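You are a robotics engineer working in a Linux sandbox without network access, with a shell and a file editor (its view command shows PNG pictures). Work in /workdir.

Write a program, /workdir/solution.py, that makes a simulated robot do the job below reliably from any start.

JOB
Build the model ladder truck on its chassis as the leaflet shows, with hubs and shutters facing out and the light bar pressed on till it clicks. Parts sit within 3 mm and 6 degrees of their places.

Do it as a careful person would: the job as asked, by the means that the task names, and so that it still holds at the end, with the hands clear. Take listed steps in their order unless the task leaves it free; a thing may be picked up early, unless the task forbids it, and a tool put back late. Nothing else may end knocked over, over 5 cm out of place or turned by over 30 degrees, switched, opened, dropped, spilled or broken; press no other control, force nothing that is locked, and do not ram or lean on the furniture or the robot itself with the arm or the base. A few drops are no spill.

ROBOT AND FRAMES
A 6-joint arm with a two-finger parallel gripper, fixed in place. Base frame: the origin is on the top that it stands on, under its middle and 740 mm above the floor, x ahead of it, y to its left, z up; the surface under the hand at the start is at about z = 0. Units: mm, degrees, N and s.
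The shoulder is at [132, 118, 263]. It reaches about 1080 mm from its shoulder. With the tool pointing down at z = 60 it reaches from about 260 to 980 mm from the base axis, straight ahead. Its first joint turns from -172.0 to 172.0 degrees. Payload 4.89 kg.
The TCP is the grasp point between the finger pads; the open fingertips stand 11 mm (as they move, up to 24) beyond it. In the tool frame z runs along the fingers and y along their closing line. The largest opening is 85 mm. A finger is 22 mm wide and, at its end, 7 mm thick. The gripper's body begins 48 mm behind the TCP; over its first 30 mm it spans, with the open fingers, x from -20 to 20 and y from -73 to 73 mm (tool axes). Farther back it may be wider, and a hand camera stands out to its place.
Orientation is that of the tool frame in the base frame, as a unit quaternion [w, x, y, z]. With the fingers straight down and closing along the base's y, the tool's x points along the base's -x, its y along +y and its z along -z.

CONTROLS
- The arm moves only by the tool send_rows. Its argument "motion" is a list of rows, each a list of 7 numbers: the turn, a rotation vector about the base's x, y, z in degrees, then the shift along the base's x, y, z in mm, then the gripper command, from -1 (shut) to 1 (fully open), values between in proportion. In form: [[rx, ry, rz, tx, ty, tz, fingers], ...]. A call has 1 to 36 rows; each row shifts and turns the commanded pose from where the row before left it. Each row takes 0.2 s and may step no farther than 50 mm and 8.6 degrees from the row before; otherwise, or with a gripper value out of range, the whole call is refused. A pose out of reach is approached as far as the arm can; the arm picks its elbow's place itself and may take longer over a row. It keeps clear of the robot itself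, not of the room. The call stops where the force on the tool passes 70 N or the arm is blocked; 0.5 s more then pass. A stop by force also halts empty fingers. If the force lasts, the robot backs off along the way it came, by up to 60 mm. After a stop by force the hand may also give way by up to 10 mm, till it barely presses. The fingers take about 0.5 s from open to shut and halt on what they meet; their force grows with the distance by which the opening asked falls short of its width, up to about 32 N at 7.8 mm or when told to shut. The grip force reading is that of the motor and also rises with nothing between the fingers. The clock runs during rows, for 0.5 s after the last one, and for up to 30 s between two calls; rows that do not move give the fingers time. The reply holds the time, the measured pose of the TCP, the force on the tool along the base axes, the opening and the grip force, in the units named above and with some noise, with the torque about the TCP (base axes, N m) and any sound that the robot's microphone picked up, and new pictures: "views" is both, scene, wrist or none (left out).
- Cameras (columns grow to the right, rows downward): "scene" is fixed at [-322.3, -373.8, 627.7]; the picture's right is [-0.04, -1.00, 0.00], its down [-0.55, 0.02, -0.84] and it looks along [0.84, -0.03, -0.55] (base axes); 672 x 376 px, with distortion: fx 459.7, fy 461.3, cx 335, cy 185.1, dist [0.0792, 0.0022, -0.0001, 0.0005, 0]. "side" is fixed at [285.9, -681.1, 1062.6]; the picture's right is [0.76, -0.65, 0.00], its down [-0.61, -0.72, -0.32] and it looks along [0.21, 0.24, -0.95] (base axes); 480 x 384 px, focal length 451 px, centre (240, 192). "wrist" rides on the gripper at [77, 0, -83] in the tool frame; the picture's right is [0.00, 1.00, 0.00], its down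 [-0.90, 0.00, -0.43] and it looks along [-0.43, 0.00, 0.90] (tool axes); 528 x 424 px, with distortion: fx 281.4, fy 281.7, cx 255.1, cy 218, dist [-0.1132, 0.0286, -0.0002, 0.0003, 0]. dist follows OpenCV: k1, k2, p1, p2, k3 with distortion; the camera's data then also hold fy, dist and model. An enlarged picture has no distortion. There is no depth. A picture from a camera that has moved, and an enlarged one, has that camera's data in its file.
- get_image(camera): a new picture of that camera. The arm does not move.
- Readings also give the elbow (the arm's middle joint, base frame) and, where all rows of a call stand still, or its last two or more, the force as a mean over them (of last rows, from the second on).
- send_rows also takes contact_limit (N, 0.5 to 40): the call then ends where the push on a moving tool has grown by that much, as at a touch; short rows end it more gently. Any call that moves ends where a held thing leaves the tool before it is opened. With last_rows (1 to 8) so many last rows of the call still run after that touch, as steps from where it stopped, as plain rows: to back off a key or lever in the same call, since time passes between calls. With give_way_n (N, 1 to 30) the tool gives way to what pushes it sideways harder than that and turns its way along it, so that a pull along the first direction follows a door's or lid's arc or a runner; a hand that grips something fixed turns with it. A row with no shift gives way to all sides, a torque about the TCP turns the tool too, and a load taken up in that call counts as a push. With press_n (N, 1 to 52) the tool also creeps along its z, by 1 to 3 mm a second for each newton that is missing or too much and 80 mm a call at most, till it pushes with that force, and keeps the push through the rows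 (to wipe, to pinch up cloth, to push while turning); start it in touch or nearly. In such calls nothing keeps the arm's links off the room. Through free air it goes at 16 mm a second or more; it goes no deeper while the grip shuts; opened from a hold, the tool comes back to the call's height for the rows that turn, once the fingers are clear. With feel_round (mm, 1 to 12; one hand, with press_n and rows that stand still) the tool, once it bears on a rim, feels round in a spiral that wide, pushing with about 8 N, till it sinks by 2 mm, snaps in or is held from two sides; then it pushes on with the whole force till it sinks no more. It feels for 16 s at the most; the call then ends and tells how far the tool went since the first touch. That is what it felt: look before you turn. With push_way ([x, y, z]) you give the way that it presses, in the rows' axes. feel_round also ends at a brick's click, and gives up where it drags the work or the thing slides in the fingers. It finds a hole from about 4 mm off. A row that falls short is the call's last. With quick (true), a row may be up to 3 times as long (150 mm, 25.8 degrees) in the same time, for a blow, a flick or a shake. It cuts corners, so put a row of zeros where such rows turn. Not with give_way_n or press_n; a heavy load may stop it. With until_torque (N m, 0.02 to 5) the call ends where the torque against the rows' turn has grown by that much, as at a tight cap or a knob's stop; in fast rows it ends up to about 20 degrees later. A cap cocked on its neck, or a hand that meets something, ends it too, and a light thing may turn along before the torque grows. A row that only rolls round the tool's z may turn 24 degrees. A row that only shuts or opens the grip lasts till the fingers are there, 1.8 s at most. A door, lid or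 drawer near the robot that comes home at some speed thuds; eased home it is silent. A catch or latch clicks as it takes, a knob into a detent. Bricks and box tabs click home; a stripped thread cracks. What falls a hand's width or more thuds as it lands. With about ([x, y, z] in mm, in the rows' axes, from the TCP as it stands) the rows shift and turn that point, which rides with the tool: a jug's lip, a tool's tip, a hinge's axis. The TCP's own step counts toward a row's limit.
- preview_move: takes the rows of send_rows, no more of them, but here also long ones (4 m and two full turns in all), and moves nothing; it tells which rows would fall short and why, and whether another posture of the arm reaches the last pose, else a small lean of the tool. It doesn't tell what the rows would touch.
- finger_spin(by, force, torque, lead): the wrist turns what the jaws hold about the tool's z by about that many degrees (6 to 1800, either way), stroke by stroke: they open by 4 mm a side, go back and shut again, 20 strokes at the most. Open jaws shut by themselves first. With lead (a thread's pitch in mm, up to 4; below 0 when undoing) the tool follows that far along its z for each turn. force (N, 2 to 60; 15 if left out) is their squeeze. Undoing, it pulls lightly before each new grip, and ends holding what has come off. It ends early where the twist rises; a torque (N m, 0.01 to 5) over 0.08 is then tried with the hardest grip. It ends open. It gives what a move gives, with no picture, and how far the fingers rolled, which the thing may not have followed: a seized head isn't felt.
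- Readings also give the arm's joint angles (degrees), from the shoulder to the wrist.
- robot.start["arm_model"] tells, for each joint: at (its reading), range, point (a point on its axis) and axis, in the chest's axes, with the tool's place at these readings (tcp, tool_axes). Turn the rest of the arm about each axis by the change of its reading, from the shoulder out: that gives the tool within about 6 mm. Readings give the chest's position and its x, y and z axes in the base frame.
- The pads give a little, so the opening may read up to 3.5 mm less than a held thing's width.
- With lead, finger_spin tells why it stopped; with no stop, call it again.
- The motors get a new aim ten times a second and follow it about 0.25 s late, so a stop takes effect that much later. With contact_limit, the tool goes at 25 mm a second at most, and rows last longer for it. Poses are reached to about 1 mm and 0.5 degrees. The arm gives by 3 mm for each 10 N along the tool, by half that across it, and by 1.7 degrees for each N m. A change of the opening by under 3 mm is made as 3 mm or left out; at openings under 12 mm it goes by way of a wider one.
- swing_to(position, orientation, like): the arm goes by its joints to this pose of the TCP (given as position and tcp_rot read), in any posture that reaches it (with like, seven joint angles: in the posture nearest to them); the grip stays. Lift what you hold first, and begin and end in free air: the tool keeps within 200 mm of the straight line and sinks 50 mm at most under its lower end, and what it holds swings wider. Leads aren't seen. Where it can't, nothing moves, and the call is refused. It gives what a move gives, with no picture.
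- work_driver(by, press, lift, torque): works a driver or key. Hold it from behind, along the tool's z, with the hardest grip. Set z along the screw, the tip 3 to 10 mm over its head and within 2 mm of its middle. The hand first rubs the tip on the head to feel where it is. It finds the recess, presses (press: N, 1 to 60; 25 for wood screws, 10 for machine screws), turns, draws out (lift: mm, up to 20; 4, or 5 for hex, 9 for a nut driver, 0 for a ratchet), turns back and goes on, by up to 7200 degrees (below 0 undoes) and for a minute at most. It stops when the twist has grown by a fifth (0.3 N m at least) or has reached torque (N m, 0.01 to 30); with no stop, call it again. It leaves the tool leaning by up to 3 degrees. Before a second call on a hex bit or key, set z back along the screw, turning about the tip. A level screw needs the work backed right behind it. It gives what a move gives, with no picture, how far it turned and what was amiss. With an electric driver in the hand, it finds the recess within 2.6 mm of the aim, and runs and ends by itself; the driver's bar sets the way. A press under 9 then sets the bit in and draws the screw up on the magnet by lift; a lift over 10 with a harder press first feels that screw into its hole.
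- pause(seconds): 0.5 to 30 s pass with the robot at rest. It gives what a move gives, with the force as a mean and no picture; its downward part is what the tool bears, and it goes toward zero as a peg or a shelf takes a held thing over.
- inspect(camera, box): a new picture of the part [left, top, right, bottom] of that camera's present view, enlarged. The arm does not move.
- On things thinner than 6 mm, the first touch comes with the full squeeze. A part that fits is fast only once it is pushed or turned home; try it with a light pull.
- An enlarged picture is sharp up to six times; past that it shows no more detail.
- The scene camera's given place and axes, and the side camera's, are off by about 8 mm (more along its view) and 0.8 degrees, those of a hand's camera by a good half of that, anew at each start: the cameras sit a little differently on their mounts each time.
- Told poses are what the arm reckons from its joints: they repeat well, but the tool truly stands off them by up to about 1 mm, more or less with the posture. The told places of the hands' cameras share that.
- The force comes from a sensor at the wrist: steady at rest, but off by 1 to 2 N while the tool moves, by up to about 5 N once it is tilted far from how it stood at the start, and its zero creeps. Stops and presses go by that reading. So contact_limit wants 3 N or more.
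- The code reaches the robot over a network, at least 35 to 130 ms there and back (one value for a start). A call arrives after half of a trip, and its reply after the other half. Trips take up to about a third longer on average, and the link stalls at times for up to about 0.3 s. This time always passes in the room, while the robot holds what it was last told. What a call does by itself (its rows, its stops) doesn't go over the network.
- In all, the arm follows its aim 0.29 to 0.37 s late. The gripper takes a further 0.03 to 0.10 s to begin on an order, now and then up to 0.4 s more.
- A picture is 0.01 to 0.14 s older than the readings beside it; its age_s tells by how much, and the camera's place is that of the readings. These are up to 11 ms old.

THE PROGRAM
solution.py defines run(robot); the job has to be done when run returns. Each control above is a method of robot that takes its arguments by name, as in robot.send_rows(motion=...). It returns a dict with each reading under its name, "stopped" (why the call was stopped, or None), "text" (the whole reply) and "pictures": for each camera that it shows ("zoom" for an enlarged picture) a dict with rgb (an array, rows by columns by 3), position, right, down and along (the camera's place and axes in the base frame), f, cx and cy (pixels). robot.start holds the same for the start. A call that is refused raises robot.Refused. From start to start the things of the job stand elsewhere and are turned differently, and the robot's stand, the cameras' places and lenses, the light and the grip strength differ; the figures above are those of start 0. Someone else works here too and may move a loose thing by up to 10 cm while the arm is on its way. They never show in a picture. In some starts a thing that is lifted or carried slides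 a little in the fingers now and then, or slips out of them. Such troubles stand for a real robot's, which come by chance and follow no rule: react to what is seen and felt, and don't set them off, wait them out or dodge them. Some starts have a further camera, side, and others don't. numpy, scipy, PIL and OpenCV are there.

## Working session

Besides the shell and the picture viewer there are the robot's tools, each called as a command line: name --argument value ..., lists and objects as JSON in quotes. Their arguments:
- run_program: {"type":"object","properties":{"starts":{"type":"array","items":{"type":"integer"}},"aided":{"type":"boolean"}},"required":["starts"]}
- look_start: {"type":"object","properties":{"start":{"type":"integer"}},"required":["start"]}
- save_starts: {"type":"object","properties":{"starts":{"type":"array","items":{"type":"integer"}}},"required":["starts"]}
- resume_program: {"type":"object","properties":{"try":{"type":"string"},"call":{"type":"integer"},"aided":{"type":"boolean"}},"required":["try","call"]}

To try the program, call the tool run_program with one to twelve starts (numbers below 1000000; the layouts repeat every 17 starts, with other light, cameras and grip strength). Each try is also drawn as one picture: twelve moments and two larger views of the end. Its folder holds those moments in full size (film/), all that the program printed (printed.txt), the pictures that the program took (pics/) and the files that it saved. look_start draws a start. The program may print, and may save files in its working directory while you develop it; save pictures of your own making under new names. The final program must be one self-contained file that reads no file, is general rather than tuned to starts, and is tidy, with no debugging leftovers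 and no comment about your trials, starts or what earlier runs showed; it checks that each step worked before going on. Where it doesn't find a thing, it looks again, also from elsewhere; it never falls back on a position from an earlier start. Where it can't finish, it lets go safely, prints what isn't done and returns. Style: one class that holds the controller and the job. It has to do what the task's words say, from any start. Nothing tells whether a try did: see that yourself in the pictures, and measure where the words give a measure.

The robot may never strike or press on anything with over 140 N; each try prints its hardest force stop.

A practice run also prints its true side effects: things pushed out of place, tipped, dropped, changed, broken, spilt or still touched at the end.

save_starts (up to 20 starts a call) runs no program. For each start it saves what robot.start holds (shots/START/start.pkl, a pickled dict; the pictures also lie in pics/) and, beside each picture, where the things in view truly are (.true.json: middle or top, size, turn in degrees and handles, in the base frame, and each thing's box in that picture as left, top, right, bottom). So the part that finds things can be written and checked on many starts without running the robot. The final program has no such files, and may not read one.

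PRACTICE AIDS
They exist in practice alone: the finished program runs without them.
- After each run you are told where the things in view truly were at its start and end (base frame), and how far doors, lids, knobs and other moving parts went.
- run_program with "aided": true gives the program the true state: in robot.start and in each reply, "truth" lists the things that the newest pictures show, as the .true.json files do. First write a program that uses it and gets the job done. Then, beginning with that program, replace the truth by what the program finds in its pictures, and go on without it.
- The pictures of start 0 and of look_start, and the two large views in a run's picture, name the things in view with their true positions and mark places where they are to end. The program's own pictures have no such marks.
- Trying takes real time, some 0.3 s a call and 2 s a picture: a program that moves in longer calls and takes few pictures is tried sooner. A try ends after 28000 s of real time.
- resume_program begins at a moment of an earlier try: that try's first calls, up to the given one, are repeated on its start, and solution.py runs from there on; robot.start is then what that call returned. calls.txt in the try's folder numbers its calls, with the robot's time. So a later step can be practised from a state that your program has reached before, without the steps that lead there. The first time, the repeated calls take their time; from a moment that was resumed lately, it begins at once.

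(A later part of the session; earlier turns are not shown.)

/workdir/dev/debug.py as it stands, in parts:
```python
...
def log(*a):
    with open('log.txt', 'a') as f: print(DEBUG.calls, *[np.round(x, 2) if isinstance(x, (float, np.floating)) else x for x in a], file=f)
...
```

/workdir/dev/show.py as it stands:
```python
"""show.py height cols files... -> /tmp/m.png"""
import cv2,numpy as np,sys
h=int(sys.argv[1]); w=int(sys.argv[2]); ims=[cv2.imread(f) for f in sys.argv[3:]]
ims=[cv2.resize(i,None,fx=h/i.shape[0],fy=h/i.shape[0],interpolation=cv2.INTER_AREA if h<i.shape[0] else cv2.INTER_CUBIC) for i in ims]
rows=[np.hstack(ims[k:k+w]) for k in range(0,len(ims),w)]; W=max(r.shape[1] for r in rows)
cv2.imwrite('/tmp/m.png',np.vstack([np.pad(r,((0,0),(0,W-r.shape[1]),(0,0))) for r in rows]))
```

```bash
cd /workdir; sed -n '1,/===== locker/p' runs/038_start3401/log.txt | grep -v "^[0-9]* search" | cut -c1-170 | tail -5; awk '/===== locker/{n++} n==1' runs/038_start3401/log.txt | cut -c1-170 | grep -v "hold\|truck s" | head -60
```

```text
187 calibrated [ 0.39 -3.97  3.12  0.1   0.01 -0.18] [ 589.91 -357.78    8.23] -45.16 0.75 [  0.   5. -10.]
187 calibrated [ 0.26 -5.48  5.93  0.14  0.09 -0.3 ] [ 589.84 -357.35    5.03] -45.01 0.73 [  0. -10.  20.]
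187 calibrated [ 0.38 -3.99  3.14  0.1   0.01 -0.18] [ 589.92 -357.79    8.2 ] -45.15 0.75 [  0.   0. -10.]
187 leaflet 0.84 [-83.96 203.07  -9.  ] -0.75
187 ===== locker
187 ===== locker
196 examine locker r0.57 s0.67 c0.85 n1329 lead 56 [-0.44  2.58  1.09  8.09  0.64  3.12]
196 plan w28+14 tip [-30.    -3.18  14.  ] dir [0. 1. 0.] lean 0 cost 37.97 [ 0.   -1.    0.   14.93] 
200 pick locker r0.57 s0.69 c0.83 n364 [-0.16  0.13 -0.32 -0.01  0.09 -0.04]
206   shut 27.9 4.8 of 28.0 at [ 0.37 -0.11 -0.22 -0.11  0.11  0.14] [-0.5  0.2  0.6]
215 put down locker 0 0.55 [-0.3 -0.5  0.5]
223 examine locker r0.75 s0.82 c0.92 n330 lead 246 [ 0.11 -0.02  0.1   0.09  0.01  0.02]
223 plan w13+14 tip [-20.    0.   24.5] dir [ 0.  0. -1.] lean 0 cost 5.49  
227 pick locker r0.81 s0.82 c0.99 n117 [ 0.33 -0.22 -0.01  0.   -0.01 -0.01]
233   shut 13.6 4.8 of 13.4 at [ 0.26  0.39 -0.45 -0.14  0.02  0.07] [-0.7  0.6  0.5]
246   touch, short 3.52 [0.2 0.1 0.8] [ 0.01  0.61 -3.52  0.04  0.    0.09]
247   pushed, short 3.52 [ 0.1 -0.1  1.3] [ 0.01  0.61 -3.52  0.04  0.    0.09]
247   centre [-0.42 -0.41]
254 check locker r0.59 s0.70 c0.84 n549 lead 184 [ 2.46 -0.08  0.09  0.58  0.06  0.04]
260 examine locker r0.62 s0.75 c0.83 n766 lead 287 [-1.97 -0.52  1.15 -0.14 -0.07  0.09]
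260 plan w13+33 tip [ 2.25 -0.13 20.54] dir [-0.12 -0.   -0.99] lean 20 cost 9.8  SNATCH
264 pick locker r0.81 s0.81 c1.00 n84 [ 0.21  0.85 -0.01 -0.02 -0.01 -0.1 ]
272    stopped: stopped in row 2: the held thing left the tool; the commanded pose is now the measured one
274   shut 0.0 -4.4 of 13.4 at [-3.26  0.9  -7.48  0.32 -0.55  0.49] [ 3.8  3.8 10. ]
275 TROUBLE the fingers did not get the locker
282 examine locker r0.82 s0.82 c1.00 n189 lead 3 [-0.05 -1.21 -0.79 -3.47  0.18 -0.01]
285 examine locker r0.66 s0.74 c0.89 n620 lead 188 [-0.04  0.19 -1.11 -0.1   0.01 -0.07]
291 check locker r0.53 s0.68 c0.79 n722 lead 253 [ 1.93 -0.23  0.17  0.25  0.89  0.61]
```

```bash
cd /workdir && python - <<'E'
import glob,re,numpy as np,collections
np.set_printoptions(precision=2,suppress=True,linewidth=200)
D=collections.defaultdict(list)
for f in glob.glob('runs/02[6-8]*/log.txt')+glob.glob('runs/03[3568]*/log.txt'):
    for l in open(f):
        m=re.match(r'\d+ check (.*?) r(\S+) .*\[(.*)\]',l)
        if m: D[m[1]].append([float(m[2])]+[float(x) for x in m[3].split()])
for k,v in D.items():
    v=np.array(v); d=np.linalg.norm(v[:,1:4],axis=1); ok=d<4
    print('%-13s n%3d mean'%(k,len(v)),v[ok,1:4].mean(0),'sd',v[ok,1:4].std(0),'top d',np.sort(d)[-5:],'top ang',np.sort(np.linalg.norm(v[ok,4:],axis=1))[-2:],'low r',np.sort(v[:,0])[:2])
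E
ls runs/038_start3401/fits | grep -i "025[0-9]\|029[0-9]"; python dev/show.py 420 1 runs/038_start3401/fits/0254_check_locker.jpg runs/038_start3401/fits/0291_check_locker.jpg
```

```text
0254_check_locker.jpg
0291_check_locker.jpgTraceback (most recent call last):
  File "<stdin>", line 7, in <module>
ValueError: could not convert string to float: 'oof'
```

View /tmp/m.png

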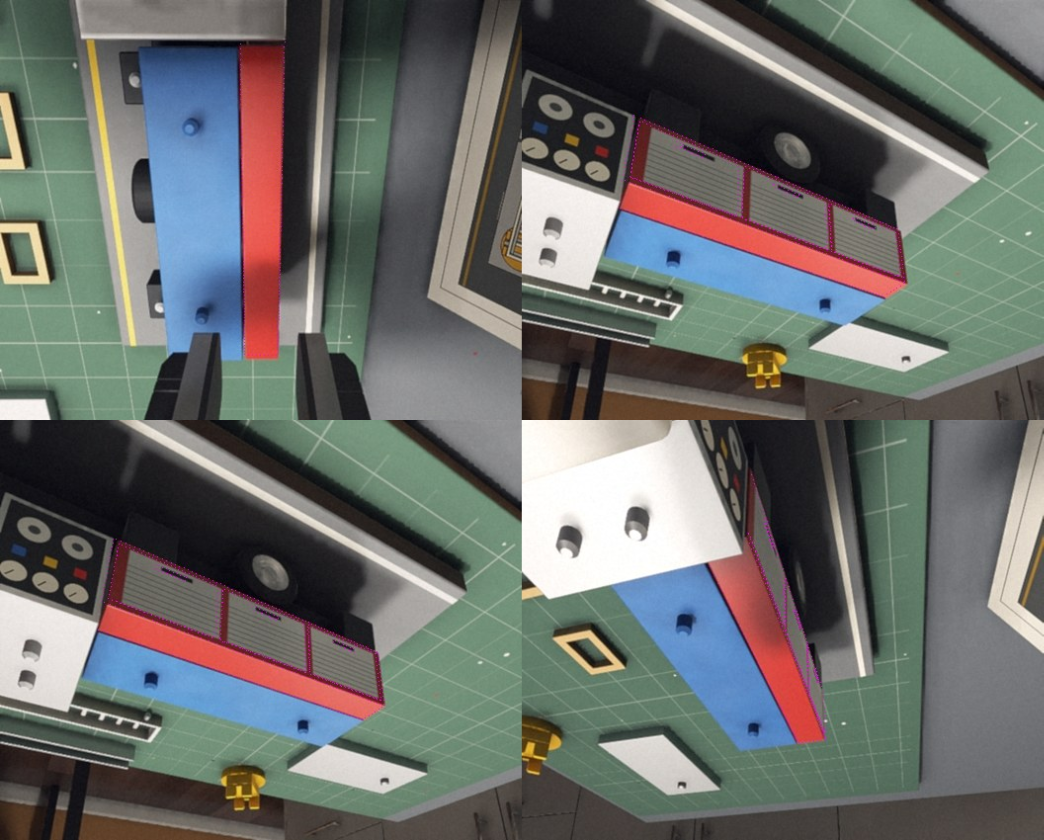

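```bash
cd /workdir; ls dev; wc -l dev/*.py; grep -n "2\.2\|2\.4" dev/mount.py dev/job.py
```

```text
arm.py
base.py
build.py
cal1.pkl
ck.py
dd.py
debug.py
detect.py
final_v1.txt
fit.py
fit_bar.pkl
fit_bell.pkl
fit_bumper.pkl
fit_deck.pkl
fit_floor.pkl
fit_house.pkl
fit_locker.pkl
fit_lower.pkl
fit_pivot.pkl
fit_rest.pkl
fit_roof.pkl
fit_shell.pkl
fit_tank.pkl
fit_upper.pkl
fit_wheel.pkl
geom.py
grasp.py
handle.py
job.py
kit.py
layouts.pkl
layouts.py
lint.py
m_ch.py
m_p.py
meas.py
mont.py
motion.py
mount.py
pmodels.py
rect.py
rr.py
search.py
show.py
sub.py
sum.py
t.py
t_bell.py
t_cal.py
t_expo.py
t_far.py
t_gain.py
t_gut.py
t_hub.py
t_hub2.py
t_hub3.py
t_leaf.py
t_leaf2.py
t_mat.py
t_mem.py
t_moved.py
t_plan.py
x_inner.py
x_survey.py
x_track.py
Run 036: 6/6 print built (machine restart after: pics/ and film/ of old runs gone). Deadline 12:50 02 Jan
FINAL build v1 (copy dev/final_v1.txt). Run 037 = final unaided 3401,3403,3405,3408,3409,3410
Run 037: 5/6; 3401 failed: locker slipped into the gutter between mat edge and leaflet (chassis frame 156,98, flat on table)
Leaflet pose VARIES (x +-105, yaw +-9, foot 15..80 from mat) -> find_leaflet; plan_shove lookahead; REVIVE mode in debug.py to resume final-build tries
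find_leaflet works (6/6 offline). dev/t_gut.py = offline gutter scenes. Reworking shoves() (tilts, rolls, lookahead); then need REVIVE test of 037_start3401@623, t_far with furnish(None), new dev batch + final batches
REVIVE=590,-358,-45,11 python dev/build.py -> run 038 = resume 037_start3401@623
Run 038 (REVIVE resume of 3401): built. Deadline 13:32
   164 dev/arm.py
    93 dev/base.py
    19 dev/build.py
    20 dev/ck.py
    22 dev/dd.py
    81 dev/debug.py
   386 dev/detect.py
    84 dev/fit.py
   359 dev/geom.py
   317 dev/grasp.py
   177 dev/handle.py
   158 dev/job.py
   230 dev/kit.py
    30 dev/layouts.py
    20 dev/lint.py
    19 dev/m_ch.py
    23 dev/m_p.py
    60 dev/meas.py
     8 dev/mont.py
   212 dev/motion.py
   191 dev/mount.py
    75 dev/pmodels.py
    19 dev/rect.py
    13 dev/rr.py
   213 dev/search.py
     6 dev/show.py
     4 dev/sub.py
    10 dev/sum.py
    10 dev/t.py
    16 dev/t_bell.py
    30 dev/t_cal.py
    16 dev/t_expo.py
    31 dev/t_far.py
    13 dev/t_gain.py
    25 dev/t_gut.py
    33 dev/t_hub.py
    26 dev/t_hub2.py
     9 dev/t_hub3.py
    25 dev/t_leaf.py
    17 dev/t_leaf2.py
    10 dev/t_mat.py
    24 dev/t_mem.py
    22 dev/t_moved.py
    23 dev/t_plan.py
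    18 dev/x_inner.py
    19 dev/x_survey.py
    15 dev/x_track.py
  3395 total
dev/mount.py:39:        shifts = [axes @ s for s in itertools.product((0, 1.2, -1.2, 2.2, -2.2), repeat=2)]
dev/mount.py:188:        if seen.rating < 0.32 or distance > 2.2 or angle > 4.0:
dev/job.py:104:            if seen.count > 60 and (seen.rating < 0.32 or exceeds(seen.pose, seat, 2.4, 4.5)):
```

```bash
cd /workdir; cat dev/mount.py
```

```text
class Part4:
    # ------------------------------------------------------------ mounting

    def seat_of(self, step):
        """Where a step's part belongs, going by the part that bears it."""
        host = next((p for p in self.mounted() if p.name == step.host), self.chassis)
        return host.pose @ inverse(host.step.place) @ step.place

    def way_of(self, step):
        """The direction in which a step's part goes on."""
        return self.seat_of(step)[:3, :3] @ KIT[step.name].way

    def tool_for(self, step):
        """The tool pose that seats the held piece, in that of its alike turns which suits the hand best."""
        piece = self.held
        holds = [piece.in_hand @ A for A in piece.kind.alike]
        tools = np.array([self.seat_of(step) @ inverse(T) for T in holds])
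        widths = np.full(len(tools), piece.width)
        cost, _ = hand_costs(raised(tools, piece.kind.let_go + 1.5), widths, self.site(), [3.5], -0.3)
        if not np.isfinite(cost.min()):
            raise RuntimeError(f"the {piece.name} cannot be seated as it is held")
        piece.in_hand, piece.gripped = holds[cost.argmin()], piece.gripped @ piece.kind.alike[cost.argmin()]
        return tools[cost.argmin()]

    def aim(self, step, views):
        """Look at the held piece and the truck from here; returns the tool pose that seats the piece."""
        views.append(self.sight_hold(60.0))
        if not self.held.sure:
            raise RuntimeError(f"the {step.name} sits oddly in the fingers")
        self.sight_truck(views)
        for host in (p for p in self.mounted() if p.name == step.host):
            doubt = spread(0.05, 0.4, 0.4, 0.1)
            host.pose = fit(views, host.kind.model, host.pose, doubt, (0.6, 0.4, 0.3), self.bodies(host)).pose
        return self.seat_of(step) @ inverse(self.held.in_hand)

    def stand_off(self, goal):
        """A small sideways shift that keeps the held piece off its neighbours on the way down to the goal."""
        axes = self.chassis.pose[:3, :2]
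        shifts = [axes @ s for s in itertools.product((0, 1.2, -1.2, 2.2, -2.2), repeat=2)]
        bulk, things = moved(self.held.in_hand, self.held.kind.bulk), self.site().things
        gaps = [clearance(moved(np.array([raised(shifted(goal, s), h) for h in (0, 10, 20)]), bulk), things, 2.6).min()
                for s in shifts]
        return shifts[np.argmax(gaps - 0.3 * np.linalg.norm(shifts, axis=1))]

    def draw_off(self, step):
        """Take the held piece back to where it is clear of its seat, if it is on it."""
        part, way = self.held.kind, self.way_of(step)
        offset = apply(self.tool @ self.held.in_hand, part.model.middle) - apply(self.seat_of(step), part.model.middle)
        if np.linalg.norm(offset) < part.entry + 5:
            self.glide(shifted(self.target, -way * (part.entry + 6 + offset @ way)), 2.0)

    def clicked(self):
        return "snap" in self.heard or "click" in self.heard

    def press(self, way, goal):
        """Press ever harder along the way until there is a click, then ease off."""
        for force in (12, 20, 28, 36, 44, 52):
            if not self.clicked() and self.short_of(goal, way) > -2.5:
                self.follow([self.target] * 6, press_n=force, push_way=way.tolist())
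                log("  press", force, self.short_of(goal, way), self.force, self.opening, self.heard)  # DEV
        for _ in range(6):
            if -self.force @ way > 3:
                self.follow(between(self.target, shifted(self.target, 0.27 * (self.force @ way) * way), 2.0, 1.0)[1:])

    def centre(self, step):
        """Shift the seated piece within its play towards its place on the chassis, so that offsets do not add up."""
        offset = (self.chassis.pose @ step.place @ inverse(self.held.in_hand) - self.tool)[:2, 3]
        log("  centre", offset)  # DEV
        self.follow([shifted(self.target, [*np.clip(offset, -1.3, 1.3), 0])] * 2)

    def lower_on(self, step, views):
        """Lower the held piece on to its pegs, rubbing it in if it catches; returns whether it went on."""
        piece, way = self.held, self.way_of(step)
        part, seated = piece.kind, max(2.0, piece.kind.let_go + 0.6)
        for probe in PROBES:
            goal = shifted(self.aim(step, views), self.seat_of(step)[:3, :2] @ probe)
            gate = shifted(goal, -way * (part.entry + 1.5))
            self.approach(gate, way)
            self.heard = ""
            self.feel(shifted(goal, 3 * way), 4.0)
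            log("  touch, short", self.short_of(goal, way), self.force, off(self.tool, goal))  # DEV
            if self.short_of(goal, way) > seated + 0.5:
                twist = min(2.0, np.degrees(1.3 / part.model.radius))
                self.follow(helix(self.target, way, 1.8, 1.3, 0.3, twist), contact_limit=7.0)
                log("  rubbed, short", self.short_of(goal, way), self.force, off(self.tool, goal))  # DEV
            self.push(way, max(self.short_of(goal, way), 0) + 6, 8.0)
            if part.snaps and self.short_of(goal, way) < 4:
                self.press(way, goal)
                piece.clicked = self.clicked()
            log("  pushed, short", self.short_of(goal, way), self.force, off(self.tool, goal))  # DEV
            if piece.clicked or self.short_of(goal, way) < seated + part.snaps:
                self.centre(step)
                return True
            self.draw_off(step)
            views = []
        return False

    def slide_on(self, step, views):
        """Work the held wheel on to its axle, going by pictures, as the truck slides away under a slight push."""
        part, way = self.held.kind, self.way_of(step)
        across, berth = np.cross(way, DOWNWARD), self.chassis.pose
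        for aside, up in PROBES:
            if exceeds(self.chassis.pose, berth, 12, 5):
                break
            goal = shifted(self.aim(step, views), aside * across)
            self.push(DOWNWARD, self.short_of(goal, DOWNWARD) + 5, 3.0)
            log("  base at", self.short_of(goal, DOWNWARD), self.force)  # DEV
            goal = raised(goal, np.clip(self.short_of(goal, DOWNWARD) + 0.6, -2, 2) + 0.5 * up)
            self.glide(shifted(goal, -way * (part.entry + 6)), 2.0)
            gate = shifted(goal, -way * (part.entry + 1.2))
            self.approach(gate, way)
            log("  at gate", off(self.tool, gate), self.force)  # DEV
            self.follow(helix(gate, way, 6.0, 0.7), contact_limit=7.0)
            for _ in range(3):
                short = self.short_of(self.aim(step, []), way)
                log("  short", short, self.force, off(self.tool, goal))  # DEV
                if short < 0.8:
                    return True
                if short > part.entry - 1.8:
                    break
                self.follow(helix(self.target, way, short + 0.5, 0.4), contact_limit=7.0)
            self.draw_off(step)
            self.glide(raised(self.target, 3.0))
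            views = []
        return False

    def insert(self, step):
        """Carry the held piece to its seat, put it on and let go."""
        piece, views, way = self.held, [], self.way_of(step)
        sideways = way @ DOWNWARD < 0.5
        back = -way * (piece.kind.entry + 6) - DOWNWARD * 3 * sideways
        seated = self.tool_for(step)
        self.travel(raised(shifted(seated, back), 40.0))
        goal = shifted(self.aim(step, views), back)
        goal = shifted(goal, self.stand_off(goal))
        self.glide(raised(goal, 40.0))
        self.shunned.append(seated)
        self.approach(goal, DOWNWARD)
        if not (self.slide_on if sideways else self.lower_on)(step, views):
            raise RuntimeError(f"the {piece.name} does not go on")
        self.let_go(piece.width + 7)

    def push_home(self, piece, step):
        """Push down with the fingertips on a piece that stands proud of its seat."""
        part, way, opening = piece.kind, self.way_of(step), piece.kind.stance
        tip = pose((0, 0, part.model.high[2] + tip_reach(opening)))
        tools = np.array([self.seat_of(step) @ tip @ pose(rotation=turn("z", yaw) @ turn("y", lean) @ DOWN)
                          for yaw in (0, 180) for lean in (0, 10, -10)])
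        cost, _ = hand_costs(raised(tools, 2.0), np.full(len(tools), opening), self.site(piece), [0.0], -2.0)
        goal = tools[cost.argmin()]
        self.set_opening(opening)
        self.travel(raised(goal, 25.0))
        self.approach(raised(goal, 14.0), way)
        self.heard = ""
        self.push(way, 26.0, 12.0)
        if part.snaps:
            self.press(way, goal)
            piece.clicked = piece.clicked or self.clicked() or self.short_of(goal, way) < 0.8
        log("  pushed home", self.short_of(goal, way), self.force)  # DEV
        self.rise(40.0)

    def misfit(self, piece, step):
        """How far (mm, degrees) a piece is from its seat, in the nearest of its alike turns."""
        middle = pose(piece.kind.model.middle)
        return min((apart(piece.pose @ T @ middle, self.seat_of(step) @ middle) for T in piece.kind.alike), key=sum)

    def check(self, piece, step):
        """Measure a piece that has been put on; returns whether it sits in its place, the right way round."""
        part, seat = piece.kind, self.seat_of(step)
        point, radius = apply(seat, part.model.middle), max(60.0, part.model.radius + 15)
        inward = heading(self.chassis.pose[:3, 1] * (1 if step.place[1, 3] <= 0 else -1))
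        views = [self.photograph(point, radius)] if apart(self.tool, seat)[0] < 120 else []
        for yaw in (0, 45, -45):
            if self.go_look(point, inward + yaw, 50, max(185.0, 2.6 * part.model.radius), views, self.bodies(piece)):
                views.append(self.photograph(point, radius))
            if len(views) > 1:
                break
        self.sight_truck(views, [(part.model, seat)])
        seat, others = self.seat_of(step), self.bodies(piece)
        doubt, tolerances = spread(2, 2, 2, 2), (2.5, 1.5, 0.8, 0.5, 0.3)
        placed_right = appraise(views, part.model, seat, doubt, tolerances, others)
        seen = best_variant(views, part, part.mistakes, placed_right, doubt, tolerances, others)
        seen = seen if seen.evidence > placed_right.evidence + 12 else placed_right
        log("check", piece.name, rated(seen), off(seen.pose, seat))  # DEV
        snap("check " + piece.name, views, part.model, seen.pose, others)  # DEV
        piece.pose = seen.pose
        distance, angle = self.misfit(piece, step)
        if seen.rating < 0.32 or distance > 2.2 or angle > 4.0:
            return False
        piece.pose = fit(views, part.model, seen.pose, spread(0.03, 1, 0.5, 0.1), (0.5, 0.3), others, seat).pose
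        return piece.clicked or not part.snaps
```

```bash
cd /workdir; cat dev/job.py
```

```text
class Part5:
    # ------------------------------------------------------------ the steps

    def plan(self, piece, step):
        """A way to take the piece that the arm can really follow: squarely if it can be, else roughly, or None."""
        for _ in range(12):
            site = self.site(piece)
            move = plan_move(piece.kind, piece.pose, self.seat_of(step), site)
            move = move or plan_snatch(piece.kind, piece.pose, site)
            if move is None:
                break
            log("plan w%.0f+%.0f" % (move.width, move.opening - move.width), "tip", move.grip[:3, 3] + move.grip[:3, 2] * tip_reach(move.width), "dir", move.grip[:3, 2], "lean %.0f" % np.degrees(np.arccos(-move.tool[2, 2].clip(-1, 1))), "cost", move.cost, "" if move.spare is None else move.spare[2, :4], "" if move.square else "SNATCH")  # DEV
            if self.way_to(move.tool) is not None:
                return move
            self.refused.append(move.tool)
        return None

    def recover(self, step):
        """After a mishap, get the hand free and empty."""
        for attempt in range(5):
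            try:
                if self.held and not self.holds(self.held):
                    width = self.held.width
                    self.lose(self.held)
                    self.set_opening(width + 7)
                if self.held:
                    self.draw_off(step)
                self.rise(50.0)
                if not self.chassis.sure:
                    self.find_truck()
                if self.held:
                    (self.put_down if attempt < 3 else self.release)()
                return
            except TROUBLES as trouble:
                log("  more trouble", trouble)  # DEV
                print(f"While recovering: {trouble}.")
        raise RuntimeError("the hand could not be freed")

    def next_piece(self, step):
        """The loose piece to use for a step: one that has gone astray, else the nearest to the seat."""
        seat = self.seat_of(step)
        return min((p for p in self.loose() if p.name == step.name),
                   key=lambda p: -1.0 if p.pose is None else apart(p.pose, seat)[0])

    def advance(self, piece, step, may_push):
        """Bring a piece one stage nearer to its seat; returns whether it should now be in it."""
        seat = self.seat_of(step)
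        if piece.pose is None and piece.taken_at is not None and np.hypot(*(piece.last_seen - seat[:3, 3])[:2]) < 70:
            piece.pose, piece.guesses = seat, toppled(piece.kind, seat)
        self.locate(piece)
        distance, angle = self.misfit(piece, step)
        if may_push and piece.kind.way[2] and distance < piece.kind.entry + 1 and angle < 8:
            if distance > 1.2 or angle > 2.0 or piece.kind.snaps:
                self.push_home(piece, step)
            return True
        move = self.plan(piece, step)
        if move is None:
            self.shove(piece)
            return False
        self.pick(piece, move)
        if not move.square:
            self.lift_off(piece)
        self.draw_off(step)
        self.rise(35.0)
        self.sight_hold()
        if move.spare is not None or not move.square:
            self.put_down(move.spare)
            return False
        self.insert(step)
        return True

    def mount(self, step):
        """Do one step of the leaflet, trying again after mishaps."""
        self.shunned, troubles = [], 0
        for attempt in range(20):
            piece = self.next_piece(step)
            try:
                if troubles > 1 and piece.pose is not None:
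                    self.search_near(middle_of(piece))
                if self.advance(piece, step, attempt % 3 < 2) and self.check(piece, step):
                    piece.step = step
                    return
                troubles = 0
            except TROUBLES as trouble:
                log("TROUBLE", trouble, *([] if isinstance(trouble, RuntimeError) else [traceback.format_exc()[-700:]]))  # DEV
                print(f"At the {step.name}: {trouble}.")
                troubles += 1
                self.recover(step)
        raise RuntimeError(f"the {step.name} could not be mounted")

    def inspect_truck(self):
        """Look the truck over from both sides; returns the pieces that are not in their places."""
        views, T = [], self.chassis.pose
        for side, x in [(1, -75), (1, 55), (-1, 55), (-1, -75)]:
            point = apply(T, (x, 0, 60))
            if self.go_look(point, heading(side * T[:3, 1]), 48, 240.0):
                views.append(self.photograph(point, 85.0))
        self.sight_truck(views)
        doubtful, hosts = [], [step.host for step in STEPS]
        for piece in (p for p in self.mounted()[1:] if p.name not in hosts):
            seat = self.seat_of(piece.step)
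            seen = appraise(views, piece.kind.model, seat, spread(1, 1, 1.5, 1), (2, 1.2, 0.6, 0.4), self.bodies(piece))
            log("final", piece.name, rated(seen), off(seen.pose, seat), off(seen.pose, self.chassis.pose @ piece.step.place)[:3])  # DEV
            if seen.count > 60 and (seen.rating < 0.32 or exceeds(seen.pose, seat, 2.4, 4.5)):
                doubtful.append(piece)
        snap("final", views, KIT["bell"].model, np.eye(4))  # DEV
        amiss = []
        for piece in doubtful:
            step, piece.step = piece.step, None
            if self.check(piece, step):
                piece.step = step
            else:
                amiss.append((piece, step))
        return amiss

    def is_free(self, piece, step):
        """Whether a piece can be taken off its seat without lifting others."""
        others = np.concatenate([moved(p.pose, p.kind.bulk) for p in self.mounted()[1:]])
        return clearance(moved(shifted(self.seat_of(step), -8 * self.way_of(step)), piece.kind.bulk), others) > -1.5

    def undone(self):
        return [step for step in STEPS if not any(p.step is step for p in self.pieces)]

    def build(self):
        self.get_bearings()
        for _ in range(3):
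            for step in self.undone():
                checkpoint(self, step)  # DEV
                self.mount(step)
            checkpoint(self, Record(name="end"))  # DEV
            for piece, step in self.inspect_truck():
                if not self.is_free(piece, step):
                    raise RuntimeError(f"the {piece.name} is out of place under other parts")
            if not self.undone():
                return

    def stand_clear(self):
        """End with the hand empty and well above the work."""
        if self.held and self.holds(self.held):
            self.release()
        self.held = None
        self.set_opening(max(self.opening, 30.0))
        self.follow(between(self.target, raised(self.target, max(10.0, 260 - self.tool[2, 3])), 20.0, 6.0)[1:])

    def work(self):
        for action in (self.build, self.stand_clear):
            try:
                action()
            except Exception as trouble:
                log("FAILED", traceback.format_exc()[-900:])  # DEV
                print(f"Stopped: {trouble}.")
        missing = ", ".join(step.name for step in self.undone())
        print(f"Not mounted: {missing}." if missing else "The truck is built.")


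def run(robot):
    return dev_run(robot)  # DEV
    TruckBuilder(robot).work()
```

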